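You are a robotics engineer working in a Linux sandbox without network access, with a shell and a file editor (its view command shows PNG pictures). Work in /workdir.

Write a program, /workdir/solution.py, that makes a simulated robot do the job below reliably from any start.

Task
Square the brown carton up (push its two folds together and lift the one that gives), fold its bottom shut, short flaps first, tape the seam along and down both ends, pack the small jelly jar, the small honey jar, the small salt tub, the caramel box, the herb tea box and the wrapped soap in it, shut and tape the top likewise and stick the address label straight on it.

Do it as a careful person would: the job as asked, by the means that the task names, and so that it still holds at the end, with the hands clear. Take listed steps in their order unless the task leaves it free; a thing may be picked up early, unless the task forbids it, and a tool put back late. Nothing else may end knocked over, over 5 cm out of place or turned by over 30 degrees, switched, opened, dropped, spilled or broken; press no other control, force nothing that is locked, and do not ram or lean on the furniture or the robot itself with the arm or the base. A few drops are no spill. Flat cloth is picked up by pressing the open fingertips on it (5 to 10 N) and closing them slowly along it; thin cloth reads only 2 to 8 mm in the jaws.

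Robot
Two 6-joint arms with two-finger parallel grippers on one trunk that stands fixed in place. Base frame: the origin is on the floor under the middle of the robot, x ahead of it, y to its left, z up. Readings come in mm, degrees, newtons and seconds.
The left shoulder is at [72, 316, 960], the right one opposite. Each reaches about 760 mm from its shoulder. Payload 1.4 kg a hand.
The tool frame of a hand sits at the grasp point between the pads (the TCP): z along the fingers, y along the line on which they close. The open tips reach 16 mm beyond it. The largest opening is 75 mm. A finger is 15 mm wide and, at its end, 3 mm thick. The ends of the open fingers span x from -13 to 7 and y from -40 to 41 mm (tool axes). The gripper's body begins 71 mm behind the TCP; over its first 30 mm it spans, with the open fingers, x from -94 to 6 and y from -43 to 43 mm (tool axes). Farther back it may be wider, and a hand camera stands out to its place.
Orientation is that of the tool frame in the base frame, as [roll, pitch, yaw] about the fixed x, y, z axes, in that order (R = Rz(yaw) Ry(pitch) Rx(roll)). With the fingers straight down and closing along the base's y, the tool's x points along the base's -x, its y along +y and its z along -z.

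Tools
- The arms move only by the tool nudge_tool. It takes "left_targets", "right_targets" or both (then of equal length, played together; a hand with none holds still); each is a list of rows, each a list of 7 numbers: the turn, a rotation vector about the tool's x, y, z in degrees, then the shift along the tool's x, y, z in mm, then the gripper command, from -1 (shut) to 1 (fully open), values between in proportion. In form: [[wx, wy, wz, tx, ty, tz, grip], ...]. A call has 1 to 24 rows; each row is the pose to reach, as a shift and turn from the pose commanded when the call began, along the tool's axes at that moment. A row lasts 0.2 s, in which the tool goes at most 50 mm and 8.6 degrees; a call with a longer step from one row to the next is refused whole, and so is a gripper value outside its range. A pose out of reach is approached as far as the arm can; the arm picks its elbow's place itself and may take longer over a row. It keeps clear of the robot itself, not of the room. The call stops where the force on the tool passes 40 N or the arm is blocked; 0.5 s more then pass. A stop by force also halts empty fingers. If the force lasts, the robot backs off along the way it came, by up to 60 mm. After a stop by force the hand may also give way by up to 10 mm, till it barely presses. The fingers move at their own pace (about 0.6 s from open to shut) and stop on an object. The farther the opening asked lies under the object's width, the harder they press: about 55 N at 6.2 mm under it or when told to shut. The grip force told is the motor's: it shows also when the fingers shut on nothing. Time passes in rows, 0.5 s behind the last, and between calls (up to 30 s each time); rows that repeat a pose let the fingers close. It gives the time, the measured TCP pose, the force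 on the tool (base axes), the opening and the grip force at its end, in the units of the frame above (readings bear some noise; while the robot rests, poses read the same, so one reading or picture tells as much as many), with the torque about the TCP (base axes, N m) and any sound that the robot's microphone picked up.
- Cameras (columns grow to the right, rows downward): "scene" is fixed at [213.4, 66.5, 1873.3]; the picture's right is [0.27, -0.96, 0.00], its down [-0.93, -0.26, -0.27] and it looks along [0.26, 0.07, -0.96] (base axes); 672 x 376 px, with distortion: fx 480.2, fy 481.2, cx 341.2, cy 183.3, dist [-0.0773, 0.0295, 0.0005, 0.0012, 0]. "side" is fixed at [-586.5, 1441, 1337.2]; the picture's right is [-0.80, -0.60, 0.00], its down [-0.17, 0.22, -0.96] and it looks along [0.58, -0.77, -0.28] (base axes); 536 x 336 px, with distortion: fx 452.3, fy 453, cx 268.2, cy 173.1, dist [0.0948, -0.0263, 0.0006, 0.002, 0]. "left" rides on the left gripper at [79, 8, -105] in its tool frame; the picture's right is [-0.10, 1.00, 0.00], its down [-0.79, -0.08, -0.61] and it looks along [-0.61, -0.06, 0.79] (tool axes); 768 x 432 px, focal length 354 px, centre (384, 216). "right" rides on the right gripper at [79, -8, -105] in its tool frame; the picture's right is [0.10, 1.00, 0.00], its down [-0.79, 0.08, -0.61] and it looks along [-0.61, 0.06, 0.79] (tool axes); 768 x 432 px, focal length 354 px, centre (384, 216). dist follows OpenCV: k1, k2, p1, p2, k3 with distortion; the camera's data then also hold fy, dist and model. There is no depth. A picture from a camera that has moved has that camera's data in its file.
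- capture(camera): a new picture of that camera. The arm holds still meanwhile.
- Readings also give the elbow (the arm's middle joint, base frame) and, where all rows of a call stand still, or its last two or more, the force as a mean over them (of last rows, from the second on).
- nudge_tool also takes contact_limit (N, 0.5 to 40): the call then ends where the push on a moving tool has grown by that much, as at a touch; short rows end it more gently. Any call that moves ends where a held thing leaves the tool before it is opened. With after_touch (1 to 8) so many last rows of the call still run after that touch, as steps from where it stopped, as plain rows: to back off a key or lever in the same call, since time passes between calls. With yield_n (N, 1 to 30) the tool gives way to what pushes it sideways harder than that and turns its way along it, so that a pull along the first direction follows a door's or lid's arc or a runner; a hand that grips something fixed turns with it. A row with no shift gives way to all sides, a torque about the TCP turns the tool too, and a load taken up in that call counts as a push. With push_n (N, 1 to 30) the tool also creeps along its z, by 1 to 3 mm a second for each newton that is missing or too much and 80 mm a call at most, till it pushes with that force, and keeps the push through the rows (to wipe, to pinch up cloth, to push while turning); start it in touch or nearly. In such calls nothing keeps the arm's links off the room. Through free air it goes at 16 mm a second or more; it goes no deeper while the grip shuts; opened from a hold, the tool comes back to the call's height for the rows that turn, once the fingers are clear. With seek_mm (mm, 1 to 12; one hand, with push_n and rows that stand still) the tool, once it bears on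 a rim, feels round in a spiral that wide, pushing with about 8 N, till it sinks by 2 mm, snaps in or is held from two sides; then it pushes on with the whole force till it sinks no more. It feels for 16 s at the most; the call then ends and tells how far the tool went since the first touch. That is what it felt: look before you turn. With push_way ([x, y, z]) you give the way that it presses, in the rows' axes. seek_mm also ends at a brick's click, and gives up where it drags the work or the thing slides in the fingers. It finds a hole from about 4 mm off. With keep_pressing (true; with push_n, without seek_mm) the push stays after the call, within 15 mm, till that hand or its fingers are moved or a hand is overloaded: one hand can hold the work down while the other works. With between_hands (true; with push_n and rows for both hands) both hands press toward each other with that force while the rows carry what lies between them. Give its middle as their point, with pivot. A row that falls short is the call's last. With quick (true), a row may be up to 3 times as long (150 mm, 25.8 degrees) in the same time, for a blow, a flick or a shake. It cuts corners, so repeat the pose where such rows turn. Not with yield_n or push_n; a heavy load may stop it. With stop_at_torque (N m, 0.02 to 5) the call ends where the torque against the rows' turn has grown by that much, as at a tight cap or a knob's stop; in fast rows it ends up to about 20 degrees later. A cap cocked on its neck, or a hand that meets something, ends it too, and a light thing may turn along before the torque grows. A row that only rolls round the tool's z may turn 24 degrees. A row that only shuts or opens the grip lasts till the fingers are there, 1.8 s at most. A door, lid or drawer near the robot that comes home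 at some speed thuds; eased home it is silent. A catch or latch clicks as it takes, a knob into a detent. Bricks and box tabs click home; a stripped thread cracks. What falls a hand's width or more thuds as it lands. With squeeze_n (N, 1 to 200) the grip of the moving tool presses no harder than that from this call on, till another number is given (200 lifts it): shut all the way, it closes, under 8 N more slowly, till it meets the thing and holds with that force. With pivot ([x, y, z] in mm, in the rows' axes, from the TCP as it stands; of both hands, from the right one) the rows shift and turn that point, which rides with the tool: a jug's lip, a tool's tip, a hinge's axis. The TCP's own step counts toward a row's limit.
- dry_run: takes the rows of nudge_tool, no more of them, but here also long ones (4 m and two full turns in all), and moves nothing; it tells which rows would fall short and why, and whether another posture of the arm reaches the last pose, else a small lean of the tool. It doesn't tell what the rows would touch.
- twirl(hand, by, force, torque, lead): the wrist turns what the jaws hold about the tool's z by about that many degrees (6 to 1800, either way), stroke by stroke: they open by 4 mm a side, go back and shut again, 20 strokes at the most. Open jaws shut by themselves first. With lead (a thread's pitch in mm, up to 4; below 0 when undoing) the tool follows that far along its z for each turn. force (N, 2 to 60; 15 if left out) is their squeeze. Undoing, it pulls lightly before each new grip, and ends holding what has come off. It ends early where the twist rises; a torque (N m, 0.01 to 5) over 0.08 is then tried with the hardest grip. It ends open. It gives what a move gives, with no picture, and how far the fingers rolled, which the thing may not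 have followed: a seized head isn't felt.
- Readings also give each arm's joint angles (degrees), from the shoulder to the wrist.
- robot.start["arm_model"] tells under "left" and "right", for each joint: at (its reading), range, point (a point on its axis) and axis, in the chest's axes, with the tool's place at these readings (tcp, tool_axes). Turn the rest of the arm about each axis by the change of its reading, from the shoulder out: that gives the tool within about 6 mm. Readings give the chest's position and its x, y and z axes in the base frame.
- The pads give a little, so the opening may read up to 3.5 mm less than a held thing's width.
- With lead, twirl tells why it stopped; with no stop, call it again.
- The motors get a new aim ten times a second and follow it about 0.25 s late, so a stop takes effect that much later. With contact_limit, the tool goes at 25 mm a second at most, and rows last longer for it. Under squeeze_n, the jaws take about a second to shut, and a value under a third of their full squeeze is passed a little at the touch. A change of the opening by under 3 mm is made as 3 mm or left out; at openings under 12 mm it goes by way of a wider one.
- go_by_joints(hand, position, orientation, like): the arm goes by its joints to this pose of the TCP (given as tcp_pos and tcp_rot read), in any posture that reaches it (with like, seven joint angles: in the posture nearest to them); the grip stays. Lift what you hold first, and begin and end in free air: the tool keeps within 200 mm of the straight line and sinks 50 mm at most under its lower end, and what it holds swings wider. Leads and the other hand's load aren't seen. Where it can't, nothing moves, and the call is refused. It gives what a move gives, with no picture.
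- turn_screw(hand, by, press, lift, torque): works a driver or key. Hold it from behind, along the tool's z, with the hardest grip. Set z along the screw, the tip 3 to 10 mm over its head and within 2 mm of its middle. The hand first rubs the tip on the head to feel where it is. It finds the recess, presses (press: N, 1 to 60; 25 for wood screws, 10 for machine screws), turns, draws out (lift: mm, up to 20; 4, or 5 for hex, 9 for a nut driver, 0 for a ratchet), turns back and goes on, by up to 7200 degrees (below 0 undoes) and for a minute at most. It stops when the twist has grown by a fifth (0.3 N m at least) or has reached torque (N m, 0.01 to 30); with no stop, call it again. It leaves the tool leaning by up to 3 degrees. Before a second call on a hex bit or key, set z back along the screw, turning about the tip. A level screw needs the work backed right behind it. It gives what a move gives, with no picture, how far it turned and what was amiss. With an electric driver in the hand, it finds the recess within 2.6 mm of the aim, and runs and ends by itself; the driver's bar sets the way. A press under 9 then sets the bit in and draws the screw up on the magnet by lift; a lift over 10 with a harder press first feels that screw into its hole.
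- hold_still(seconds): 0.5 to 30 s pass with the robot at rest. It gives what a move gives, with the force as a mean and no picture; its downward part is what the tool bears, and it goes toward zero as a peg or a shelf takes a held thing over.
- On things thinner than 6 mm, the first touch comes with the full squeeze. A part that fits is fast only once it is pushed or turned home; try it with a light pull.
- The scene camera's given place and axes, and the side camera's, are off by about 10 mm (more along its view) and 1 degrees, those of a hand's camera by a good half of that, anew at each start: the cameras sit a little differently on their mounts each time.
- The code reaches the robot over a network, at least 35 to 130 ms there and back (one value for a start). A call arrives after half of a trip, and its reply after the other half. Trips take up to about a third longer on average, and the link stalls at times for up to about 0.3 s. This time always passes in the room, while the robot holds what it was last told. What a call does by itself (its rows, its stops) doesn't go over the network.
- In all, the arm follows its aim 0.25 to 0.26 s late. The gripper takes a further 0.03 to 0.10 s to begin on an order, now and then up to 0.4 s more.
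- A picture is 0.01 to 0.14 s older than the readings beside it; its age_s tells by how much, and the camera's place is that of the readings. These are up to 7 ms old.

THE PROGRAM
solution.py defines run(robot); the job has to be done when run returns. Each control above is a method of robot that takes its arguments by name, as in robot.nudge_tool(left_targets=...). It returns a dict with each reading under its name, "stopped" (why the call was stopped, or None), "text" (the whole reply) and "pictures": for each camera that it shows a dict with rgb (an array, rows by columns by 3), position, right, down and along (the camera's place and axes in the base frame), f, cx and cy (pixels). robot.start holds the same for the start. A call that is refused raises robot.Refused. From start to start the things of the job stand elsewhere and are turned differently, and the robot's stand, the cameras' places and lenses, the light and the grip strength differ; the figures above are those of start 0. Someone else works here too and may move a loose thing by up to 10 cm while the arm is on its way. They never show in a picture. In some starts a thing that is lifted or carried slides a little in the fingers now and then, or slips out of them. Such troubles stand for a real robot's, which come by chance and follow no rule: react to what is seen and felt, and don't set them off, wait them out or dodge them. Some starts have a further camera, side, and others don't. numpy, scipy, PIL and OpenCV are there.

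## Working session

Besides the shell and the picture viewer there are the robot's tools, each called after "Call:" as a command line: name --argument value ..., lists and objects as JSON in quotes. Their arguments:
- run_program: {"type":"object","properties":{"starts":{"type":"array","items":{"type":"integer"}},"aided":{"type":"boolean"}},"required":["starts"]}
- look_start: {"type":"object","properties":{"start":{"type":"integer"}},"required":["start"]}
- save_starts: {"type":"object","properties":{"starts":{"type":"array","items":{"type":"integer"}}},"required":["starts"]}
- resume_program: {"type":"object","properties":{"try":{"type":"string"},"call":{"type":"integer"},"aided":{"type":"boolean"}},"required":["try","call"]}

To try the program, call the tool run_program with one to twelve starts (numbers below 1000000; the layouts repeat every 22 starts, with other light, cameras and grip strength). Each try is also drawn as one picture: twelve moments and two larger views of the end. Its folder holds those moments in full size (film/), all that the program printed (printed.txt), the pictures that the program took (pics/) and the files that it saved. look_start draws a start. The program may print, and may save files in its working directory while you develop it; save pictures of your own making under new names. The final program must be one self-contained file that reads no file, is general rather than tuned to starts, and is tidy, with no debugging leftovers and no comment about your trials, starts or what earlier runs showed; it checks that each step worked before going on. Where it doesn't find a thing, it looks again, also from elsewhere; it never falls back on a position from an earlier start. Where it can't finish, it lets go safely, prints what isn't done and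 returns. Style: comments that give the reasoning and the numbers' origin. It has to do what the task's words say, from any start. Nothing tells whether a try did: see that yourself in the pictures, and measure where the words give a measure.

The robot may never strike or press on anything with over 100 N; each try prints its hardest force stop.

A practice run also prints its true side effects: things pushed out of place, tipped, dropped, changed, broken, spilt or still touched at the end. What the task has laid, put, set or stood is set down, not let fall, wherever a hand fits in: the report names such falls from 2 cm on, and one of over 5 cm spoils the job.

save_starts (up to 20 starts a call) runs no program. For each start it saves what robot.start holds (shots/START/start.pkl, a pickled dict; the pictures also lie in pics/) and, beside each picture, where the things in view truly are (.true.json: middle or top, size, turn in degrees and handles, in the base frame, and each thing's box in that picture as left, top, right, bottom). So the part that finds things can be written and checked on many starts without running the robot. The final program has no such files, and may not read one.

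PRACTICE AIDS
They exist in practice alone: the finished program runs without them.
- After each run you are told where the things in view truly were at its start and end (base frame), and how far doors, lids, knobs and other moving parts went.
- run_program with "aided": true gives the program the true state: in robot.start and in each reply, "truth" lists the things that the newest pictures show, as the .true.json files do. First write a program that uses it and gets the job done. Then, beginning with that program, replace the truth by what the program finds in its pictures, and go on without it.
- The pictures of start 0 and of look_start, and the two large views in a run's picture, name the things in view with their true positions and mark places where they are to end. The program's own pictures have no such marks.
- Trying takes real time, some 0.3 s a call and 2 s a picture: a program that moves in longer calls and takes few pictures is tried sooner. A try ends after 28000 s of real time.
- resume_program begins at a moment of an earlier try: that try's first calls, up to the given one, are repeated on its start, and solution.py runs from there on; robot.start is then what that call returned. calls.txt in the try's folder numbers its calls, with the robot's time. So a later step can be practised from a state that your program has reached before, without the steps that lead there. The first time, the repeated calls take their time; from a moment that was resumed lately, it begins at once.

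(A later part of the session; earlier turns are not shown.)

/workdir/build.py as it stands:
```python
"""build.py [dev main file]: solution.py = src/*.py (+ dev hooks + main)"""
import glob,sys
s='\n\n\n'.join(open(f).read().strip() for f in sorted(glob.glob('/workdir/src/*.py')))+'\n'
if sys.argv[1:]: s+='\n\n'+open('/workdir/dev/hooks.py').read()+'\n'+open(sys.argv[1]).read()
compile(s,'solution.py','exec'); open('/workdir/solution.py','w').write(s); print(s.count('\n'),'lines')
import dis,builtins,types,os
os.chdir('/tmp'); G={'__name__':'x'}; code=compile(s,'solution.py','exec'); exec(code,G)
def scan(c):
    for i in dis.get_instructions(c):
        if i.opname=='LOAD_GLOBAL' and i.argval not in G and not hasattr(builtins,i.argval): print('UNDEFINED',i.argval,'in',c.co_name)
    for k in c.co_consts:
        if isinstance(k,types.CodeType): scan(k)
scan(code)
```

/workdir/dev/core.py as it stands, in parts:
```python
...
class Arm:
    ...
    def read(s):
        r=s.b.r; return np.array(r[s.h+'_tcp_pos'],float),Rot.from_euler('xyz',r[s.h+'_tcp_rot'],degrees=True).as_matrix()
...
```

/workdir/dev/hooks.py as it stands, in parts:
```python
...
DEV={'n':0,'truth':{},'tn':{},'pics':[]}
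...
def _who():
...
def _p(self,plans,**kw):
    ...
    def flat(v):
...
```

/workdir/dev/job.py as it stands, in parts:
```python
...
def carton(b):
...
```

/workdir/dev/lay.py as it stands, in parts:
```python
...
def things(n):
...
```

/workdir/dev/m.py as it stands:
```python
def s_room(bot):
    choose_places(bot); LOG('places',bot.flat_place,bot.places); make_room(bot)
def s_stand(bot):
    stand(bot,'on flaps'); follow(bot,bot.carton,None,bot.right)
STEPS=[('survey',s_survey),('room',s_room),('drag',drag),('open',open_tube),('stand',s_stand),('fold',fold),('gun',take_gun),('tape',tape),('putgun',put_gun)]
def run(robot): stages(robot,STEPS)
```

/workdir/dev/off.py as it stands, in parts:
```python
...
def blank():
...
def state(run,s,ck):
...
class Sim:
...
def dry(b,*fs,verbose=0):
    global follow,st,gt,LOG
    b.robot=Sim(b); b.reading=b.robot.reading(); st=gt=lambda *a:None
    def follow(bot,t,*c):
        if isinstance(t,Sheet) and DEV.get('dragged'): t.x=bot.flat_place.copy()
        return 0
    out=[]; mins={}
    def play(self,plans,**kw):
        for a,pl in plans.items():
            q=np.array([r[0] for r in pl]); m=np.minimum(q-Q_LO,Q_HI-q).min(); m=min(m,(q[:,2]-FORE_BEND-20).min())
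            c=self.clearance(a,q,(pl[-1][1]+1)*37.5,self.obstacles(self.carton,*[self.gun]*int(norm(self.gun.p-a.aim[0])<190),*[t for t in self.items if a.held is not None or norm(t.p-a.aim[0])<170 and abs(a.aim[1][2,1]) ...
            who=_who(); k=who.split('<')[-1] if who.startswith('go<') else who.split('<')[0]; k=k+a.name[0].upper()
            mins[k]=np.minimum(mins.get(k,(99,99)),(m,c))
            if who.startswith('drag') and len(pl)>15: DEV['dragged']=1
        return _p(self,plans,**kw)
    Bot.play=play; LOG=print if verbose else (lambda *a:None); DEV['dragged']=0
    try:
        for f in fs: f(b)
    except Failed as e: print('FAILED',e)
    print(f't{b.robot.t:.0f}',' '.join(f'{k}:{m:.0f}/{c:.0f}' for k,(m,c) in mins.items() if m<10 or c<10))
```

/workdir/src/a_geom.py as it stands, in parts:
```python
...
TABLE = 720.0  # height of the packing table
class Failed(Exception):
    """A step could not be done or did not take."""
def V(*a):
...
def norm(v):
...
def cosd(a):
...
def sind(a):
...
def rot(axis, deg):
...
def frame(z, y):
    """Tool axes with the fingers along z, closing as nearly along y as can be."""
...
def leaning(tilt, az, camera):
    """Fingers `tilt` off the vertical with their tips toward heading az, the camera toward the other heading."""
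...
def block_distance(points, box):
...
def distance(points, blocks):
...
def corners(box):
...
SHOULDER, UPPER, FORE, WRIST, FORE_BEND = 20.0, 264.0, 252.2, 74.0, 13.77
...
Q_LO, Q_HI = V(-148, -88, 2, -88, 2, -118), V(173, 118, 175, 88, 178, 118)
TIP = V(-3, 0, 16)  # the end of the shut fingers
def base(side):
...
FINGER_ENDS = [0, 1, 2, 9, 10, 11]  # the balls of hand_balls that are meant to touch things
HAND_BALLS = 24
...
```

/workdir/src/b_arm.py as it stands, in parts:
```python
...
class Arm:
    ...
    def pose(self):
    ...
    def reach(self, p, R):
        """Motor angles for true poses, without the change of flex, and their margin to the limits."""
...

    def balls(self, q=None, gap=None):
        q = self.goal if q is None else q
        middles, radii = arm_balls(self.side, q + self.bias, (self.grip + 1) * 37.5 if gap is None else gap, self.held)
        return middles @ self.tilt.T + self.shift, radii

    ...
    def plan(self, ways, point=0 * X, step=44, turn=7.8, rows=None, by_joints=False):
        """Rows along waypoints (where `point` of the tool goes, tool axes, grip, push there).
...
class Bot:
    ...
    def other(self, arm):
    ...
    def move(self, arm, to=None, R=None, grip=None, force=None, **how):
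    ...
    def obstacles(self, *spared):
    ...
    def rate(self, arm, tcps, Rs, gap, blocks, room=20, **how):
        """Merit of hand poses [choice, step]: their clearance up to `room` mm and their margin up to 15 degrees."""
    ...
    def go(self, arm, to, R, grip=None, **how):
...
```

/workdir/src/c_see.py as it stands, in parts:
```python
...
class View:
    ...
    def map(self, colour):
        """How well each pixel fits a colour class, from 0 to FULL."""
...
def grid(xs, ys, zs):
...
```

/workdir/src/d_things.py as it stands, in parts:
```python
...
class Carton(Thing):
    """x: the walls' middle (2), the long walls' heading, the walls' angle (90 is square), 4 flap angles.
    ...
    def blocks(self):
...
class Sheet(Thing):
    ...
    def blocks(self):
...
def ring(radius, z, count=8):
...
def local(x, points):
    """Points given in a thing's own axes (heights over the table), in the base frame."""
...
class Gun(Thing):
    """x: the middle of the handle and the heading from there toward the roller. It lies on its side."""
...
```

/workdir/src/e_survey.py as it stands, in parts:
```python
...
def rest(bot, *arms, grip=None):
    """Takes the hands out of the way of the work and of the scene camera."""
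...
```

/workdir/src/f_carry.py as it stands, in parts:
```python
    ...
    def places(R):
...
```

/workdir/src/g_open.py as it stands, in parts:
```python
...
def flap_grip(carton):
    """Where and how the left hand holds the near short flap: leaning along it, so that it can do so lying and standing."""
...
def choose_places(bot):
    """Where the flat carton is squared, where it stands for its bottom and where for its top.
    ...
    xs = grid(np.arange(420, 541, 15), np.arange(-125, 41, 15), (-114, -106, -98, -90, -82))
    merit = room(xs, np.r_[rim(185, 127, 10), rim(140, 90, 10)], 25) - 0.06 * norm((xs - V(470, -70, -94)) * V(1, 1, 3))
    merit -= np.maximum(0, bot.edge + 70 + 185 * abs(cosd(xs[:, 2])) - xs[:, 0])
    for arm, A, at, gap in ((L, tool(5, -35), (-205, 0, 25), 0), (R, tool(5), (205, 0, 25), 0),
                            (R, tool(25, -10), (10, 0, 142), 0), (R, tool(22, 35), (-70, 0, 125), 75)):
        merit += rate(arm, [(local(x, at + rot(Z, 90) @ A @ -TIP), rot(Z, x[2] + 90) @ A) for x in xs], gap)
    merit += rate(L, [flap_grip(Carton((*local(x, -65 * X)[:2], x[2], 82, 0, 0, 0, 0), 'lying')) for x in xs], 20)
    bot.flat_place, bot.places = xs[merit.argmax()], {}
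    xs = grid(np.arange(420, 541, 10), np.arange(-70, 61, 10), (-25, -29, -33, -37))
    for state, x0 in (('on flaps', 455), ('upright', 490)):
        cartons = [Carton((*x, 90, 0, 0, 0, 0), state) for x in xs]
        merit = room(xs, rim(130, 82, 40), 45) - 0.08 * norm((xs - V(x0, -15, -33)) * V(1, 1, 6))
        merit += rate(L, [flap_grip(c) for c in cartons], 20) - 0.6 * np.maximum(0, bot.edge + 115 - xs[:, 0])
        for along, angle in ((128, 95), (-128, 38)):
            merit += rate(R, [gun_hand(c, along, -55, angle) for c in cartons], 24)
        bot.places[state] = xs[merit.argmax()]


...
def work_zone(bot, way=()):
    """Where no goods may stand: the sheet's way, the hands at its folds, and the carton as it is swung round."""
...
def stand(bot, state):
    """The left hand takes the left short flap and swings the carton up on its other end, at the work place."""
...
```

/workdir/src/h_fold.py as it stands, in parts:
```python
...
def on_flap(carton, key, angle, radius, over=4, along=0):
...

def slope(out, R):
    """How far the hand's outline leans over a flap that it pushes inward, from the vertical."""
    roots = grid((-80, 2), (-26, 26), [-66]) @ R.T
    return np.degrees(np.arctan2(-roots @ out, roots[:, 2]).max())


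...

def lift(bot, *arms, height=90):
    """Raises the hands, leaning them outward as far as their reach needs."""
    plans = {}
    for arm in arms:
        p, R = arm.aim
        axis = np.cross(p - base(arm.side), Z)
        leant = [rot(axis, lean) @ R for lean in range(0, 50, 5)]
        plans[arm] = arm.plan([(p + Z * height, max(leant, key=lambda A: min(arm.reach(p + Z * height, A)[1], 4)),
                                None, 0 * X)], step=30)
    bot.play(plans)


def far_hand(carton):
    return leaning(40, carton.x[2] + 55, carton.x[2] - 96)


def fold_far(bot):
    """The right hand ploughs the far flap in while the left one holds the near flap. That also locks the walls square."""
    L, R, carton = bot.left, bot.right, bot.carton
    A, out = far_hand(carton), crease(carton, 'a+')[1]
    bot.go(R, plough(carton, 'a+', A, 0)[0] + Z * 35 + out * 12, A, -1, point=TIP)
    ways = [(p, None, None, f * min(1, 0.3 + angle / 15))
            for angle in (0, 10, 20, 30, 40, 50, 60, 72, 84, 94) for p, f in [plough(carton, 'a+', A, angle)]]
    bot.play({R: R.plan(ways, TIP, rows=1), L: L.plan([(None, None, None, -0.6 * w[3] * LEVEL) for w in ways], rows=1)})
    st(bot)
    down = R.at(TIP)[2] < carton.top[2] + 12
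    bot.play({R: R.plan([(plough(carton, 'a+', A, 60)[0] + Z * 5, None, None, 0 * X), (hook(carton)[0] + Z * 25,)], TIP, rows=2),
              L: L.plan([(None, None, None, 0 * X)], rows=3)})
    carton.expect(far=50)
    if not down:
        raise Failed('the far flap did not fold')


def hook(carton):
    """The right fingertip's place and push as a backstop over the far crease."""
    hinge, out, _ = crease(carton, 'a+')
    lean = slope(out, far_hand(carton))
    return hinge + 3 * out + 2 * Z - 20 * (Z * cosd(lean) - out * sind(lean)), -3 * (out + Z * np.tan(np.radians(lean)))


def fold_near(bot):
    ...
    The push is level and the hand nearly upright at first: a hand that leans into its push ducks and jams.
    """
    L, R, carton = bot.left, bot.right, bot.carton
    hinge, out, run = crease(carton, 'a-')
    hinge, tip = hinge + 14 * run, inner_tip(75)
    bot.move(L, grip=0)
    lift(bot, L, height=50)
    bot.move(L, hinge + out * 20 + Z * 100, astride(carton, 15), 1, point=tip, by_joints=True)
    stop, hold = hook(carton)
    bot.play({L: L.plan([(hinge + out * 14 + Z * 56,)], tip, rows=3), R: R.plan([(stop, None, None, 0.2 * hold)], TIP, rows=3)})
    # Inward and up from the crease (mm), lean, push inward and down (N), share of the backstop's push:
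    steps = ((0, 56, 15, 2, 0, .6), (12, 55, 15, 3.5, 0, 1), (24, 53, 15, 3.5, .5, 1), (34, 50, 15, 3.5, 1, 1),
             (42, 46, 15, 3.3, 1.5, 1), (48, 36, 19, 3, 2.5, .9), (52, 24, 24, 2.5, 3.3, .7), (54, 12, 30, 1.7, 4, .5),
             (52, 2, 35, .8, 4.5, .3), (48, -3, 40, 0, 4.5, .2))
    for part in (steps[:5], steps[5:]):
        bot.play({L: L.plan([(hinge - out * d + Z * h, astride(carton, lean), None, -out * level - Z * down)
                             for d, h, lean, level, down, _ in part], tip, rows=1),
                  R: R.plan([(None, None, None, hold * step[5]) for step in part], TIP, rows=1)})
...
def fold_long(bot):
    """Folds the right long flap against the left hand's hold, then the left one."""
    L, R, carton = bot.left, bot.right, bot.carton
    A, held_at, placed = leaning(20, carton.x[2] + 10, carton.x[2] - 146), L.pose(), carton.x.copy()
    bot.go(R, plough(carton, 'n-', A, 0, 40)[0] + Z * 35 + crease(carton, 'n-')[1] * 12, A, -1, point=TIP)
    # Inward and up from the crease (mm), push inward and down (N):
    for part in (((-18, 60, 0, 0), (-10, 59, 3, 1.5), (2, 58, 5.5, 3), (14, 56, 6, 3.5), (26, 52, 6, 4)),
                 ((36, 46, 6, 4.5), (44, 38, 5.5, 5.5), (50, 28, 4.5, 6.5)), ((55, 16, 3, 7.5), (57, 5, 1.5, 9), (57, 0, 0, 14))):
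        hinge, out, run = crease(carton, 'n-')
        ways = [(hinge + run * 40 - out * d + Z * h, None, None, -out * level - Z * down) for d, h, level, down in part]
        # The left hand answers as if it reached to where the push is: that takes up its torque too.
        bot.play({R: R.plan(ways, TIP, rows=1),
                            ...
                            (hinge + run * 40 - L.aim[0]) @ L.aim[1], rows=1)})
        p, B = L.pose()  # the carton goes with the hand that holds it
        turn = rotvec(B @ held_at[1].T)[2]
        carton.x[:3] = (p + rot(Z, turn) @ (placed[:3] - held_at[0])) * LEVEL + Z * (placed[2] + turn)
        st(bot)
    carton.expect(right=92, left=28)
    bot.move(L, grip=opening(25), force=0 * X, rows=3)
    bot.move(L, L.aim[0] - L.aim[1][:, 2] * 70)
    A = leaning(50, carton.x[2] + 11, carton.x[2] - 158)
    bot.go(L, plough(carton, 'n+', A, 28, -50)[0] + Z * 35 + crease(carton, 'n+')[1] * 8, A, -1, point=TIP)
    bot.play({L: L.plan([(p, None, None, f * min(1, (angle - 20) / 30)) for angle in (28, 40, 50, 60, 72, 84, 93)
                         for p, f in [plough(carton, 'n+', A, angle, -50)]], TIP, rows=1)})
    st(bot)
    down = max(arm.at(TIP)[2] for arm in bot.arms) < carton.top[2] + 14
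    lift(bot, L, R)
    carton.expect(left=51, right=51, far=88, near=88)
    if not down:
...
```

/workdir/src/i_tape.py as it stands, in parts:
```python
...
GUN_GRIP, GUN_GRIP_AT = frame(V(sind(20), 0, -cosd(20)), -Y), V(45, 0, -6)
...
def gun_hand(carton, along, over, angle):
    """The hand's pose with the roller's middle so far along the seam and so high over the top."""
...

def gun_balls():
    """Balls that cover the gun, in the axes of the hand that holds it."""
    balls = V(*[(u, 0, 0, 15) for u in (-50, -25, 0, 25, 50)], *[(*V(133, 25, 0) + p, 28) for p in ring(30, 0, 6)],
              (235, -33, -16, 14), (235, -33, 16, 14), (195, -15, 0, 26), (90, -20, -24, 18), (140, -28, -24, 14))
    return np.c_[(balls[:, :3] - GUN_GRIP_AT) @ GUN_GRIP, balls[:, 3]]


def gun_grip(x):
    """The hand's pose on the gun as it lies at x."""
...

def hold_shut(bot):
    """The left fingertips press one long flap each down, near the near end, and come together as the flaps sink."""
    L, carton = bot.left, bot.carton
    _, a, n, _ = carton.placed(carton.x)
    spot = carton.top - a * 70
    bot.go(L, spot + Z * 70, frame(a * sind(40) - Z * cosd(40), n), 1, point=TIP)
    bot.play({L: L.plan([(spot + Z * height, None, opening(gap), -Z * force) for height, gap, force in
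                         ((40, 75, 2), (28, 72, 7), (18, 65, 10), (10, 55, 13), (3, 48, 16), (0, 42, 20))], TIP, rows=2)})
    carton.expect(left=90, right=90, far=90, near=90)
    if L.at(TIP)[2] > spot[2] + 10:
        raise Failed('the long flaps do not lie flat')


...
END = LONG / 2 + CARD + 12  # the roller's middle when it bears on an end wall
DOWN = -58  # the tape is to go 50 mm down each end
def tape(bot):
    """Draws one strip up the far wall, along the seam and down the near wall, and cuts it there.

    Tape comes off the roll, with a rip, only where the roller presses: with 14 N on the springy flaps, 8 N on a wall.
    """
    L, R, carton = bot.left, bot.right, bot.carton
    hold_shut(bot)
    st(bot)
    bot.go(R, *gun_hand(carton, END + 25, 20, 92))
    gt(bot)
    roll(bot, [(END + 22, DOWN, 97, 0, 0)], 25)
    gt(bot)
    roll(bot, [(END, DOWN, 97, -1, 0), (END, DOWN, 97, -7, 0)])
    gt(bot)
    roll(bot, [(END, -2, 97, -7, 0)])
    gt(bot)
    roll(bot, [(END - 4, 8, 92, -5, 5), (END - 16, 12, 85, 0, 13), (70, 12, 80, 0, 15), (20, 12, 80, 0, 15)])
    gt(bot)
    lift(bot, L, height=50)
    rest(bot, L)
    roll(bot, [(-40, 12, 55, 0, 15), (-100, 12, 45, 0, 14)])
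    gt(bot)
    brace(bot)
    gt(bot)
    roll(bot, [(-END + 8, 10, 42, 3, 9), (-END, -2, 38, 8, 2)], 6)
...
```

```bash
cd /workdir; export OMP_NUM_THREADS=1 OPENBLAS_NUM_THREADS=1; python3 - <<'E'
def sub(f,a,b,n=1):
    s=open(f).read(); assert a in s,(f,a); open(f,'w').write(s.replace(a,b,n))
def cut(f,a,b,new=''):
    s=open(f).read(); i=s.index(a); j=s.index(b,i) if b else len(s); open(f,'w').write(s[:i]+new+s[j:])
cut('dev/off.py',"    def play(self,plans,**kw):","    Bot.play=play",'''    def play(self,plans,**kw):
        n=max(map(len,plans.values())); Q={a:np.array([r[0] for r in pl+pl[-1:]*(n-len(pl))]) for a,pl in plans.items()}
        for a,pl in plans.items():
            q=Q[a]; M=np.minimum(q-Q_LO,Q_HI-q); M[:,2]=np.minimum(M[:,2],q[:,2]-FORE_BEND-20); m=M.min(); j=M.min(0).argmin()+1
            mid,rad=a.balls(q,(pl[-1][1]+1)*37.5); o=self.other(a); om,orad=o.balls(Q.get(o,o.goal[None]))
            D={'table':mid[...,2]-TABLE,'mount':block_distance(mid,self.room[0]),'fence':block_distance(mid,self.room[1]),'arm':(norm(mid[:,:,None]-om[:,None])-orad).min(-1)}
            for t in self.things:
                if t is self.carton and not DEV.get('carton') or t is self.gun and norm(t.p-a.aim[0])<190 or isinstance(t,Item) and norm(t.p-a.aim[0])<170 and abs(a.aim[1][2,1])<.05 and a.grip>-1: continue
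                D[t.name[:5]]=distance(mid,t.blocks())
            c=(99,'')
            for k,d in D.items():
                d=d-rad; d[:,FINGER_ENDS]=99
                if k=='table' and a.held is not None: d[:,HAND_BALLS:HAND_BALLS+len(a.held)]=99
                c=min(c,(d.min(),f'{k}{d.min(0).argmin()}'))
            who=_who(); k=who.split('<')[-1] if who.startswith(('go<','lift<')) else who.split('<')[0]; k=k+a.name[0].upper()
            e=mins.get(k,((99,0),(99,''))); mins[k]=min(e[0],(m,j)),min(e[1],c)
            if who.startswith('drag') and len(pl)>15: DEV['dragged']=1
        return _p(self,plans,**kw)
''')
sub('dev/off.py',"""' '.join(f'{k}:{m:.0f}/{c:.0f}' for k,(m,c) in mins.items() if m<10 or c<10))""","""' '.join(f'{k}:'+f'J{j}={m:.0f} '*int(m<4)+f'{w}={c:.0f}'*int(c<3) for k,((m,j),(c,w)) in mins.items() if m<4 or c<3))""")
cut('src/h_fold.py',"def lift(","def far_hand",'''def lift(bot, *arms, height=90):
    plans = {}
    for arm in arms:
        p, R = arm.aim
        plans[arm] = arm.plan([(p + Z * height, arm.reaching(R, p + Z * height), None, 0 * X)], step=30)
    bot.play(plans)


''')
sub('src/b_arm.py',"    def balls(self,",'''    def reaching(self, R, *places, point=0 * X):
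        """These tool axes, leant outward as little as gives the joints 6 degrees to spare at all the places."""
        axis = np.cross(places[0] - base(self.side), Z)
        return max((rot(axis, lean) @ R for lean in range(0, 50, 3)),
                   key=lambda A: min(6, *(self.reach(p - A @ point, A)[1] for p in places)))

    def balls(self,''')
sub('src/h_fold.py',"""def far_hand(carton):
    return leaning(40, carton.x[2] + 55, carton.x[2] - 96)


""","""def pusher(arm, carton, key, along, tilt, az, camera):
    \"\"\"Tool axes, given against the seam's heading, for a push from over this flap's edge to where it lies flat.\"\"\"
    return arm.reaching(leaning(tilt, carton.x[2] + az, carton.x[2] + camera), on_flap(carton, key, 0, 95, 22, along),
                        on_flap(carton, key, 90, 57, 0, along), point=TIP)


""")
sub('src/h_fold.py',"A, out = far_hand(carton), crease","A, out = pusher(R, carton, 'a+', 0, 40, 55, -96), crease")
sub('src/h_fold.py',"(hook(carton)[0]","(hook(carton, A)[0]")
sub('src/h_fold.py',"def hook(carton):","def hook(carton, R):")
sub('src/h_fold.py',"slope(out, far_hand(carton))","slope(out, R)")
sub('src/h_fold.py',"= hook(carton)\n","= hook(carton, R.aim[1])\n")
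sub('src/h_fold.py',"leaning(20, carton.x[2] + 10, carton.x[2] - 146), L","pusher(R, carton, 'n-', 40, 20, 10, -146), L")
sub('src/h_fold.py',"leaning(50, carton.x[2] + 11, carton.x[2] - 158)","pusher(L, carton, 'n+', -50, 50, 11, -158)")
cut('src/i_tape.py',"def gun_balls():","def hold_shut",'''def gun_grip(x, grip=(GUN_GRIP_AT, GUN_GRIP)):
    """The hand's pose on the gun as it lies at x."""
    return local(x, grip[0] + Z * Gun.AXIS), rot(Z, x[2]) @ grip[1]


def seize_gun(bot, grip):
    R, gun = bot.right, bot.gun
    for _ in range(4):
        p, A = gun_grip(gun.x, grip)
        bot.go(R, p + Z * 90, R.reaching(A, p + Z * 90), 1)
        if follow(bot, gun, None, R) > 20:
            continue
        p, A = gun_grip(gun.x, grip)
        if R.reach(p, A)[1] < -3:
            return False
        bot.play({R: R.plan([(p + Z * 35, A), (p + Z * 12,), (p,)], step=20)})
        if R.pose()[0][2] < p[2] + 8:
            bot.play({R: R.plan([(None, None, -1)], rows=6)}, squeeze_n=200)
            if 18 < R.gap < 28:
                balls = V(*[(u, 0, 0, 15) for u in (-50, -25, 0, 25, 50)], *[(*V(133, 25, 0) + c, 28) for c in ring(30, 0, 6)],
                          (235, -33, -16, 14), (235, -33, 16, 14), (195, -15, 0, 26), (90, -20, -24, 18), (140, -28, -24, 14))
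                R.held = np.c_[(balls[:, :3] - grip[0]) @ grip[1], balls[:, 3]]
                R.load = 4.3, (V(105, 10, 0) - grip[0]) @ grip[1]
                bot.move(R, p + Z * 45, step=15)
                if R.gap > 18:
                    bot.things.remove(gun)
                    return True
                R.load = R.held = None
        bot.play({R: R.plan([(None, None, 1), (p + Z * 45,)])})
    raise Failed('the tape gun could not be picked up')


def lay_gun(bot, x, grip):
    R, (p, A) = bot.right, gun_grip(x, grip)
    if norm(R.aim[0] - p) > 150:
        bot.go(R, p + Z * 100, R.reaching(A, p + Z * 100))
    bot.play({R: R.plan([(p + Z * 40, A), (p + Z * 15,), (p + Z * 2,)], step=20)})
    R.load = R.held = None
    bot.move(R, p, rows=2)
    bot.move(R, grip=1)
    bot.play({R: R.plan([(p + Z * 40,), (p + Z * 90, R.reaching(A, p + Z * 90))], step=25)})
    bot.gun.x = x
    bot.things.append(bot.gun)


def rate_gun(bot, xs, grip):
    """The merit of these places of the gun for a grip: the hand's room and reach."""
    ps, As = (V(*part) for part in zip(*[gun_grip(x, grip) for x in xs]))
    return bot.rate(bot.right, ps[:, None] + V(0 * Z, 45 * Z), As[:, None], 75, bot.obstacles(bot.gun), room=10)


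def shift_gun(bot, goal):
    """Moves the gun with the camera toward the handle's end. That grip is of no use for taping, but reaches farther."""
    grips = [(V(u, 0, -6), frame(V(sind(lean), 0, -cosd(lean)), Y)) for u in (42, 20, 0) for lean in (20, 30, 40)]
    for _ in range(3):
        grip = max(grips, key=lambda g: rate_gun(bot, (bot.gun.x, goal), g).min() + 0.1 * g[0][0])
        if seize_gun(bot, grip):
            return lay_gun(bot, goal, grip)
    raise Failed('the tape gun is out of reach')


def handy_place(bot):
    """The place nearest to the gun's own where the taping grip reaches it. The wrist's roll is what limits it."""
    xs = bot.gun.x + grid(np.arange(-140, 21, 10), np.arange(-60, 61, 15), np.arange(0, 46, 5))
    rim_points = V(*[local(x, np.r_[grid((-55, 0, 55), (-12, 12), [30]), ring(55, 30) + V(133, 22, 0), [(245, -45, 30)]]) for x in xs])
    room = np.minimum(distance(rim_points, bot.obstacles(bot.gun)).min(1), distance(rim_points, work_zone(bot)[1:]).min(1) - 10)
    merit = np.minimum(rate_gun(bot, xs, (GUN_GRIP_AT, GUN_GRIP)), 17) * 3 + np.minimum(room, 15) \\
        - 0.05 * norm((xs - bot.gun.x) * V(1, 1, 3))
    return xs[merit.argmax()]


def take_gun(bot):
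    R, gun = bot.right, bot.gun
    for _ in range(3):
        if min(R.reach(p + Z * rise, A)[1] for p, A in [gun_grip(gun.x)] for rise in (0, 45)) < 2:
            bot.gun_home = gun.x.copy() if bot.gun_home is None else bot.gun_home
            shift_gun(bot, handy_place(bot))
        if seize_gun(bot, (GUN_GRIP_AT, GUN_GRIP)):
            return lift(bot, R, height=60)
    raise Failed('the tape gun is out of reach')


def put_gun(bot):
    lay_gun(bot, bot.gun.x, (GUN_GRIP_AT, GUN_GRIP))


''')
E
cat > /tmp/t3.py <<'E'
exec(open('/workdir/dev/off.py').read())
def up(b):
    b.carton=b.things[0]=Carton(np.r_[b.places['upright'],90,0,0,0,0],'upright'); p,R=flap_grip(b.carton); rest(b); b.go(b.left,p,R,-1)
def pre(b):
    choose_places(b); b.gun_home=None
for s in map(int,sys.argv[1:]):
    b=state(56,s,'end'); b.edge=min(corners(b.carton.blocks()[0])[:, 0].min() + 15, min(item.p[0] for item in b.items) - 30)
    for t in b.items: t.weight=1
    pre(b); print(s,b.flat_place,*b.places.values(),round(b.edge),'gun',b.gun.x.round(),end=' ')
    dry(b,make_room,drag,open_tube,lambda b:stand(b,'on flaps'),fold,take_gun,tape,put_gun); print('    gun',b.gun.x.round(),end=' ')
    dry(b,up,fold,take_gun,tape,put_gun,lambda b:b.gun_home is None or shift_gun(b,b.gun_home))
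E
python3 /tmp/t3.py 0 1 2 3 7 8 9 2>&1 | tail -20
```

```text
0 [ 435.  -50. -106.] [440. -20. -33.] [510.  30. -33.] 301 gun [ 543. -321.   46.] t246 takeR:herb 24=-46 fold_longR:arm23=-8 fold_longL:arm24=-8
    gun [ 563. -336.   61.] FAILED the right hand cannot reach [ 673.  -69. 1036.]
t65 fold_farR:J3=4 
1 [465. -65. -98.] [470. -30. -29.] [510. -20. -33.] 347 gun [ 609. -451.   49.] FAILED the right hand cannot reach [ 639. -118. 1108.]
t189 takeR:caram24=-43 takeL:jelly24=-44 standL:J4=3  fold_longR:arm23=-10 fold_longL:arm24=-10
    gun [ 569. -496.   49.] Traceback (most recent call last):
  File "/tmp/t3.py", line 11, in <module>
    dry(b,up,fold,take_gun,tape,put_gun,lambda b:b.gun_home is None or shift_gun(b,b.gun_home))
    ~~~^^^^^^^^^^^^^^^^^^^^^^^^^^^^^^^^^^^^^^^^^^^^^^^^^^^^^^^^^^^^^^^^^^^^^^^^^^^^^^^^^^^^^^^^
  File "<string>", line 80, in dry
  File "<string>", line 1775, in take_gun
  File "<string>", line 1723, in seize_gun
ValueError: list.remove(x): x not in list
```

```bash
cd /workdir; export OMP_NUM_THREADS=1 OPENBLAS_NUM_THREADS=1; cat > /tmp/t5.py <<'E'
exec(open('/workdir/dev/off.py').read())
b=blank(); R=b.right
P=[(146,25,65),(140,-30,80),(140,-58,95),(126,-58,96),(126,-30,92),(126,-4,86),(110,12,78),(20,12,75),(-100,12,45),(-126,-2,38),(-126,-58,38),(-126,-58,58),(-150,-48,50)]
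print(P)
for state in('on flaps','upright'):
  for x in((440,-20,-33),(470,-30,-33),(490,-50,-33),(490,-30,-40),(510,-20,-33),(510,-60,-33),(510,-60,-25),(470,-60,-25),(470,-70,-15)):
    c=Carton((*x,90,90,90,90,90),state); o=[]
    for pose in P:
        q,m=R.reach(*gun_hand(c,*pose)); mid,r=R.balls(q,24); cl=(block_distance(mid,b.room[0])-r).min()
        M=np.minimum(q-Q_LO,Q_HI-q); M[2]=min(M[2],q[2]-34)
        o.append(f'{m:3.0f}'+(f'J{M.argmin()+1}' if m<6 else '  ')+(f'c{cl:<3.0f}' if cl<15 else '    '))
    print(state[:2],x,*o,sep='')
E
python3 /tmp/t5.py
```

```text
[(146, 25, 65), (140, -30, 80), (140, -58, 95), (126, -58, 96), (126, -30, 92), (126, -4, 86), (110, 12, 78), (20, 12, 75), (-100, 12, 45), (-126, -2, 38), (-126, -58, 38), (-126, -58, 58), (-150, -48, 50)]
on(440, -20, -33) 62       51       40       41       43       48       55       69       54       45       45       47       50      
on(470, -30, -33) 56       49       31       35       35       38       49       65       54       50       45       47       49      
on(490, -50, -33) 52       43       21       25       26       30       44       62       51       48       41       45       46      
on(490, -30, -40) 55       51       37       40       39       40       49       64       55       46       46       57       53      
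on(510, -20, -33) 43       34        7       13       14       19       35       57       59       55       49       53       54      
on(510, -60, -33) 46       35        7       13       15       21       37       59       51       47       39       45       45      
on(510, -60, -25) 38       21      -40J3    -32J3    -28J3     -5J3     26       50       43       36       28       38       35      
on(470, -60, -25) 47       39        9       15       18       25       42       52       40       35       26       34       33      
on(470, -70, -15) 37       21      -48J3    -40J3    -33J3    -11J3     27       39       32       23       13       27       23      
up(440, -20, -33) 62       51       40       41       43       48       55       55       44       45       37  c-17 38       42  c-5 
up(470, -30, -33) 60       49       39       39       42       46       53       60       43       43       35  c-13 38       41      
up(490, -50, -33) 56       46       35       37       40       43       50       62       40       39       32  c6   36       37      
up(490, -30, -40) 67       55       44       44       47       52       60       63       54       46       42       48       52      
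up(510, -20, -33) 58       47       25       29       32       38       51       64       48       47       35       44       46      
up(510, -60, -33) 54       45       25       29       33       39       48       59       40       38       31       36       36      
up(510, -60, -25) 46       37       -6J3      5J3     13       24       41       50       31       26       22  c12  28       26      
up(470, -60, -25) 47       39       27       31       33       36       42       52       28       24       20  c-14 24       23      
up(470, -70, -15) 37       30      -23J3     -3J3      9       23       32       39       18       10        4J3c-15 15       10      
```

```bash
cd /workdir; export OMP_NUM_THREADS=1 OPENBLAS_NUM_THREADS=1; python3 - <<'E'
def sub(f,a,b,n=1):
    s=open(f).read(); assert a in s,(f,a); open(f,'w').write(s.replace(a,b,n))
t='src/i_tape.py'
sub(t,"END + 25, 20, 92","END + 20, 25, 65")
sub(t,"[(END + 22, DOWN, 97, 0, 0)]","[(END + 16, -30, 80, 0, 0), (END + 16, DOWN, 96, 0, 0)]")
sub(t,"[(END, DOWN, 97, -1, 0), (END, DOWN, 97, -7, 0)]","[(END, DOWN, 96, -1, 0), (END, DOWN, 96, -7, 0)]")
sub(t,"[(END, -2, 97, -7, 0)]","[(END, -30, 94, -7, 0), (END, -4, 90, -7, 0)]")
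sub(t,"(END - 4, 8, 92, -5, 5), (END - 16, 12, 85, 0, 13), (70, 12, 80, 0, 15), (20, 12, 80, 0, 15)","(END - 4, 8, 85, -5, 5), (END - 16, 12, 78, 0, 13), (70, 12, 75, 0, 15), (20, 12, 75, 0, 15)")
g='src/g_open.py'
sub(g,"(-25, -29, -33, -37))","(-29, -33, -37, -41))")
sub(g,"(('on flaps', 455), ('upright', 490))","(('on flaps', 455), ('upright', 455))")
sub(g,"((128, 95), (-128, 38))","((END, 96), (-END, 38))")
sub(g,"gun_hand(c, along, -55, angle)","gun_hand(c, along, DOWN, angle)")
sub('dev/off.py',"and norm(t.p-a.aim[0])<170 and abs(a.aim[1][2,1])<.05 and a.grip>-1: continue","and norm(t.p-a.aim[0])<170 and abs(a.aim[1][2,1])<.05 and (a.grip>-1 or a.held is not None): continue")
E
python3 /tmp/t3.py 0 1 2 3 7 8 9 2>&1 | tail -20
```

```text
0 [ 435.  -50. -106.] [440. -20. -33.] [510.  30. -33.] 301 gun [ 543. -321.   46.] t249 fold_longR:arm23=-8 fold_longL:arm24=-8
    gun [ 563. -336.   61.] t141 fold_farR:J3=4  rollR:arm24=-17 tapeL:arm31=-12
1 [465. -65. -98.] [470. -30. -29.] [510. -20. -33.] 347 gun [ 609. -451.   49.] t251 standL:J4=3  fold_longR:arm23=-10 fold_longL:arm24=-10
    gun [ 569. -496.   49.] t142 rollR:arm24=2
2 [465. -65. -98.] [480. -30. -29.] [510. -20. -33.] 368 gun [ 584. -476.   49.] t261 standL:J4=-1  fold_farL:J4=2  fold_nearL:J4=2  fold_longR:arm23=-9 fold_longL:arm24=-9
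    gun [ 574. -476.   49.] t139 rollR:arm24=2
3 [465.  -5. -90.] [440. -20. -33.] [510. -20. -33.] 230 gun [ 485. -413.   53.] t251 standL:mount21=-16 fold_longR:arm23=-8 fold_longL:arm24=-8
    gun [ 485. -413.   53.] t128 rollR:arm24=2
7 [465. -65. -90.] [490. -30. -29.] [520. -30. -29.] 381 gun [ 643. -313.   47.] t252 standL:J4=-5 mount21=-17 fold_farL:J4=-3  fold_nearL:J4=-3  fold_longR:arm23=-8 fold_longL:arm24=-8 seize_gunR:caram21=-15 lay_gunR:caram21=-21
    gun [ 613. -343.   62.] t142 fold_longR:J3=4  rollR:J3=3  lay_gunR:caram21=-15
8 [ 435.  -65. -106.] [450. -20. -29.] [510. -10. -33.] 279 gun [ 543. -370.   46.] t249 fold_longR:arm23=-11 fold_longL:arm24=-11
    gun [ 553. -385.   56.] t140 rollR:arm24=-4 tapeL:arm31=0
9 [420.  40. -98.] [440.  60. -29.] [480.  60. -41.] 324 gun [ 553. -251.   59.] t252 standL:J4=-1 mount21=-35 fold_farL:J4=1  fold_nearL:J4=1  fold_longR:arm7=-1 fold_longL:arm15=-1 rollR:arm24=-12 tapeL:arm31=-9
    gun [ 573. -281.   69.] t140 upL:J4=3  fold_farL:J4=3  fold_nearL:J4=3  rollR:arm8=-38 tapeL:arm32=-31 restL:arm30=-2
```

```bash
cd /workdir; python3 build.py dev/m.py
```

```text
1971 lines
```

Call:
run_program --starts '[1,8,14]' --aided true

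```text
start 1: the program ran to its end; ended at 200 s after 130 calls; force stops 0; side effects: parcel left bottom is still touched; parcel right bottom is still touched; picture: runs/059_start1/film.png
truly, at the start (base frame, mm): brown carton middle [539.0, -40.0, 722.0], turned -100.0 degrees; small jelly jar middle [438.0, 242.0, 751.0], turned -137.0 degrees; brown carton inside top [495.0, -32.0, 798.0], turned -100.0 degrees; small honey jar middle [545.0, 364.0, 751.0], turned -42.0 degrees; small salt tub middle [525.0, 496.0, 750.0], turned 70.0 degrees; caramel box middle [377.0, -52.0, 750.0], turned -107.0 degrees; herb tea box middle [419.0, -373.0, 752.0], turned -89.0 degrees; wrapped soap middle [419.0, -461.0, 737.0], turned -116.0 degrees; address label middle [659.0, 353.0, 795.0], turned -99.0 degrees; brown carton back bottom flap middle [427.0, -173.0, 731.0], turned to 0.0 degrees (shut 90.0, open 0.0); brown carton right bottom flap middle [425.0, -208.0, 724.0], turned to -0.0 degrees (shut 90.0, open 0.0); brown carton front bottom flap middle [452.0, -25.0, 722.0], turned to 0.0 degrees (shut 90.0, open 0.0); brown carton left bottom flap middle [461.0, 9.0, 728.0], turned to 0.0 degrees (shut 90.0, open 0.0); brown carton back wall middle [514.0, -188.0, 731.0], turned to 178.0 degrees (shut 90.0, open 0.0); brown carton left wall middle [545.0, -5.0, 728.0], turned to 2.0 degrees (shut 90.0, open 0.0); brown carton back top flap middle [602.0, -203.0, 731.0], turned to 0.0 degrees (shut 90.0, open 0.0)
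truly, at the end (base frame, mm): brown carton middle [452.0, -103.0, 848.0], turned -28.0 degrees; small jelly jar middle [439.0, 286.0, 751.0], turned -137.0 degrees; brown carton inside top [487.0, -35.0, 892.0], turned -28.0 degrees; small honey jar middle [545.0, 364.0, 751.0], turned -42.0 degrees; small salt tub middle [525.0, 496.0, 750.0], turned 70.0 degrees; caramel box middle [525.0, -397.0, 750.0], turned -106.0 degrees; herb tea box middle [419.0, -373.0, 752.0], turned -89.0 degrees; wrapped soap middle [419.0, -461.0, 737.0], turned -116.0 degrees; address label middle [659.0, 353.0, 795.0], turned -99.0 degrees; brown carton right bottom flap middle [570.0, -78.0, 930.0], turned to 25.9 degrees (shut 90.0, open 0.0); brown carton left bottom flap middle [383.0, 19.0, 931.0], turned to -4.7 degrees (shut 90.0, open 0.0); brown carton right wall middle [585.0, -86.0, 849.0], turned to 91.0 degrees (shut 90.0, open 0.0); brown carton left wall middle [387.0, 17.0, 846.0], turned to 91.0 degrees (shut 90.0, open 0.0); brown carton back bottom flap middle [519.0, 34.0, 936.0], turned to 1.4 degrees (shut 90.0, open 0.0); brown carton front bottom flap middle [451.0, -103.0, 936.0], turned to -0.4 degrees (shut 90.0, open 0.0); brown carton right top flap middle [586.0, -86.0, 764.0], turned to -0.0 degrees (shut 90.0, open 0.0)
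truly, parts that move: brown carton back bottom flap turns from 90 (shut) to 0 (open) degrees: 0 at the start, 0 to 1.4 on the way, 1.4 at the end; brown carton right bottom flap turns from 90 (shut) to 0 (open) degrees: -0 at the start, -0 to 50.8 on the way, 25.9 at the end; brown carton front bottom flap turns from 90 (shut) to 0 (open) degrees: 0 at the start, -0.4 to 1.1 on the way, -0.4 at the end; brown carton left bottom flap turns from 90 (shut) to 0 (open) degrees: 0 at the start, -5.5 to 2.7 on the way, -4.7 at the end; brown carton back wall turns from 90 (shut) to 0 (open) degrees: 178 at the start, 45 to 178 on the way, 87 at the end; brown carton left wall turns from 90 (shut) to 0 (open) degrees: 2 at the start, 2 to 135 on the way, 91 at the end; brown carton back top flap turns from 90 (shut) to 0 (open) degrees: 0 at the start, 0 to 0 on the way, -0 at the end; brown carton right wall turns from 90 (shut) to 0 (open) degrees: 2 at the start, 2 to 135 on the way, 91 at the end
FAILED fold Failed('the far flap did not fold')

start 8: the program ran to its end; ended at 201 s after 134 calls; force stops 0; side effects: none; picture: runs/059_start8/film.png
truly, at the start (base frame, mm): brown carton middle [430.0, 125.0, 722.0], turned -61.0 degrees; small jelly jar middle [352.0, 292.0, 751.0], turned 175.0 degrees; brown carton inside top [390.0, 104.0, 798.0], turned -61.0 degrees; small honey jar middle [559.0, 305.0, 751.0], turned 135.0 degrees; small salt tub middle [415.0, 390.0, 750.0], turned -33.0 degrees; caramel box middle [382.0, -146.0, 750.0], turned 130.0 degrees; herb tea box middle [357.0, -278.0, 752.0], turned 31.0 degrees; wrapped soap middle [398.0, -442.0, 737.0], turned 177.0 degrees; address label middle [578.0, 424.0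, 795.0], turned -72.0 degrees; brown carton front bottom flap middle [352.0, 83.0, 722.0], turned to 0.0 degrees (shut 90.0, open 0.0); brown carton back bottom flap middle [423.0, -49.0, 731.0], turned to 0.0 degrees (shut 90.0, open 0.0); brown carton left bottom flap middle [338.0, 115.0, 728.0], turned to 0.0 degrees (shut 90.0, open 0.0); brown carton left wall middle [413.0, 156.0, 728.0], turned to 2.0 degrees (shut 90.0, open 0.0); brown carton back wall middle [501.0, -6.0, 731.0], turned to 178.0 degrees (shut 90.0, open 0.0); brown carton left top flap middle [487.0, 197.0, 728.0], turned to 0.0 degrees (shut 90.0, open 0.0); brown carton front top flap middle [507.0, 168.0, 722.0], turned to 0.0 degrees (shut 90.0, open 0.0)
truly, at the end (base frame, mm): brown carton middle [484.0, -1.0, 722.0], turned -115.0 degrees; small jelly jar middle [352.0, 292.0, 751.0], turned 175.0 degrees; brown carton inside top [444.0, 18.0, 798.0], turned -115.0 degrees; small honey jar middle [559.0, 305.0, 751.0], turned 135.0 degrees; small salt tub middle [415.0, 390.0, 750.0], turned -33.0 degrees; caramel box middle [441.0, -357.0, 750.0], turned 130.0 degrees; herb tea box middle [337.0, -323.0, 752.0], turned 31.0 degrees; wrapped soap middle [398.0, -442.0, 737.0], turned 177.0 degrees; address label middle [578.0, 424.0, 795.0], turned -72.0 degrees; brown carton left bottom flap middle [453.0, 133.0, 799.0], turned to 0.0 degrees (shut 90.0, open 0.0); brown carton back bottom flap middle [401.0, 30.0, 872.0], turned to 4.3 degrees (shut 90.0, open 0.0); brown carton left wall middle [530.0, 97.0, 799.0], turned to 87.2 degrees (shut 90.0, open 0.0); brown carton front bottom flap middle [404.0, 37.0, 722.0], turned to 0.9 degrees (shut 90.0, open 0.0); brown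 carton back wall middle [481.0, -8.0, 875.0], turned to 92.8 degrees (shut 90.0, open 0.0); brown carton right bottom flap middle [358.0, -70.0, 798.0], turned to 0.0 degrees (shut 90.0, open 0.0); brown carton left top flap middle [607.0, 60.0, 799.0], turned to 0.7 degrees (shut 90.0, open 0.0)
truly, parts that move: brown carton front bottom flap turns from 90 (shut) to 0 (open) degrees: 0 at the start, 0 to 3.7 on the way, 0.9 at the end; brown carton back bottom flap turns from 90 (shut) to 0 (open) degrees: 0 at the start, 0 to 14.3 on the way, 4.3 at the end; brown carton left bottom flap turns from 90 (shut) to 0 (open) degrees: 0 at the start, 0 to 0 on the way, 0 at the end; brown carton left wall turns from 90 (shut) to 0 (open) degrees: 2 at the start, 2 to 135 on the way, 87.2 at the end; brown carton back wall turns from 90 (shut) to 0 (open) degrees: 178 at the start, 45 to 178 on the way, 92.8 at the end; brown carton left top flap turns from 90 (shut) to 0 (open) degrees: 0 at the start, 0 to 0.7 on the way, 0.7 at the end; brown carton front top flap turns from 90 (shut) to 0 (open) degrees: 0 at the start, 0 to 0 on the way, 0 at the end; brown carton right bottom flap turns from 90 (shut) to 0 (open) degrees: -0 at the start, -0 to -0 on the way, 0 at the end
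FAILED stand Failed('the flap was missed')

start 14: the program ran to its end; ended at 77 s after 51 calls; force stops 0; side effects: none; picture: runs/059_start14/film.png
truly, at the start (base frame, mm): brown carton middle [459.0, 228.0, 722.0], turned -63.0 degrees; small jelly jar middle [320.0, 163.0, 751.0], turned -97.0 degrees; brown carton inside top [419.0, 208.0, 798.0], turned -63.0 degrees; small honey jar middle [337.0, 466.0, 751.0], turned -79.0 degrees; small salt tub middle [395.0, 702.0, 750.0], turned -75.0 degrees; caramel box middle [318.0, 17.0, 750.0], turned -112.0 degrees; herb tea box middle [345.0, -109.0, 752.0], turned 135.0 degrees; wrapped soap middle [372.0, -259.0, 737.0], turned 83.0 degrees; address label middle [450.0, 529.0, 795.0], turned -74.0 degrees; brown carton left bottom flap middle [368.0, 221.0, 728.0], turned to 0.0 degrees (shut 90.0, open 0.0); brown carton back bottom flap middle [447.0, 54.0, 731.0], turned to 0.0 degrees (shut 90.0, open 0.0); brown carton left wall middle [443.0, 259.0, 728.0], turned to 2.0 degrees (shut 90.0, open 0.0); brown carton front bottom flap middle [380.0, 188.0, 722.0], turned to 0.0 degrees (shut 90.0, open 0.0); brown carton right bottom flap middle [466.0, 25.0, 724.0], turned to -0.0 degrees (shut 90.0, open 0.0); brown carton left top flap middle [519.0, 297.0, 728.0], turned to 0.0 degrees (shut 90.0, open 0.0); label feeder middle [475.0, 537.0, 757.0], turned -74.0 degrees
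truly, at the end (base frame, mm): brown carton middle [459.0, 228.0, 722.0], turned -63.0 degrees; small jelly jar middle [320.0, 163.0, 751.0], turned -97.0 degrees; brown carton inside top [419.0, 208.0, 798.0], turned -63.0 degrees; small honey jar middle [337.0, 466.0, 751.0], turned -79.0 degrees; small salt tub middle [395.0, 702.0, 750.0], turned -75.0 degrees; caramel box middle [318.0, 17.0, 750.0], turned -112.0 degrees; herb tea box middle [365.0, -25.0, 752.0], turned 132.0 degrees; wrapped soap middle [372.0, -259.0, 737.0], turned 83.0 degrees; address label middle [450.0, 529.0, 795.0], turned -74.0 degrees; brown carton back bottom flap middle [447.0, 54.0, 731.0], turned to 0.0 degrees (shut 90.0, open 0.0); brown carton right bottom flap middle [466.0, 25.0, 724.0], turned to -0.0 degrees (shut 90.0, open 0.0); brown carton back wall middle [526.0, 94.0, 731.0], turned to 178.0 degrees (shut 90.0, open 0.0); brown carton front bottom flap middle [380.0, 188.0, 722.0], turned to 0.0 degrees (shut 90.0, open 0.0); brown carton left bottom flap middle [368.0, 221.0, 728.0], turned to 0.0 degrees (shut 90.0, open 0.0); brown carton left wall middle [443.0, 259.0, 728.0], turned to 2.0 degrees (shut 90.0, open 0.0); red tape gun middle [564.0, -232.0, 749.0], turned 50.0 degrees
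truly, parts that move: brown carton left bottom flap turns from 90 (shut) to 0 (open) degrees: 0 at the start, 0 to 0 on the way, 0 at the end; brown carton back bottom flap turns from 90 (shut) to 0 (open) degrees: 0 at the start, 0 to 0 on the way, 0 at the end; brown carton left wall turns from 90 (shut) to 0 (open) degrees: 2 at the start, 2 to 2 on the way, 2 at the end; brown carton front bottom flap turns from 90 (shut) to 0 (open) degrees: 0 at the start, 0 to 0 on the way, 0 at the end; brown carton right bottom flap turns from 90 (shut) to 0 (open) degrees: -0 at the start, -0 to -0 on the way, -0 at the end; brown carton left top flap turns from 90 (shut) to 0 (open) degrees: 0 at the start, 0 to 0 on the way, 0 at the end; brown carton front top flap turns from 90 (shut) to 0 (open) degrees: 0 at the start, 0 to 0 on the way, 0 at the end; brown carton back wall turns from 90 (shut) to 0 (open) degrees: 178 at the start, 178 to 178 on the way, 178 at the end
FAILED room Failed('the herb tea box could not be picked up')
```

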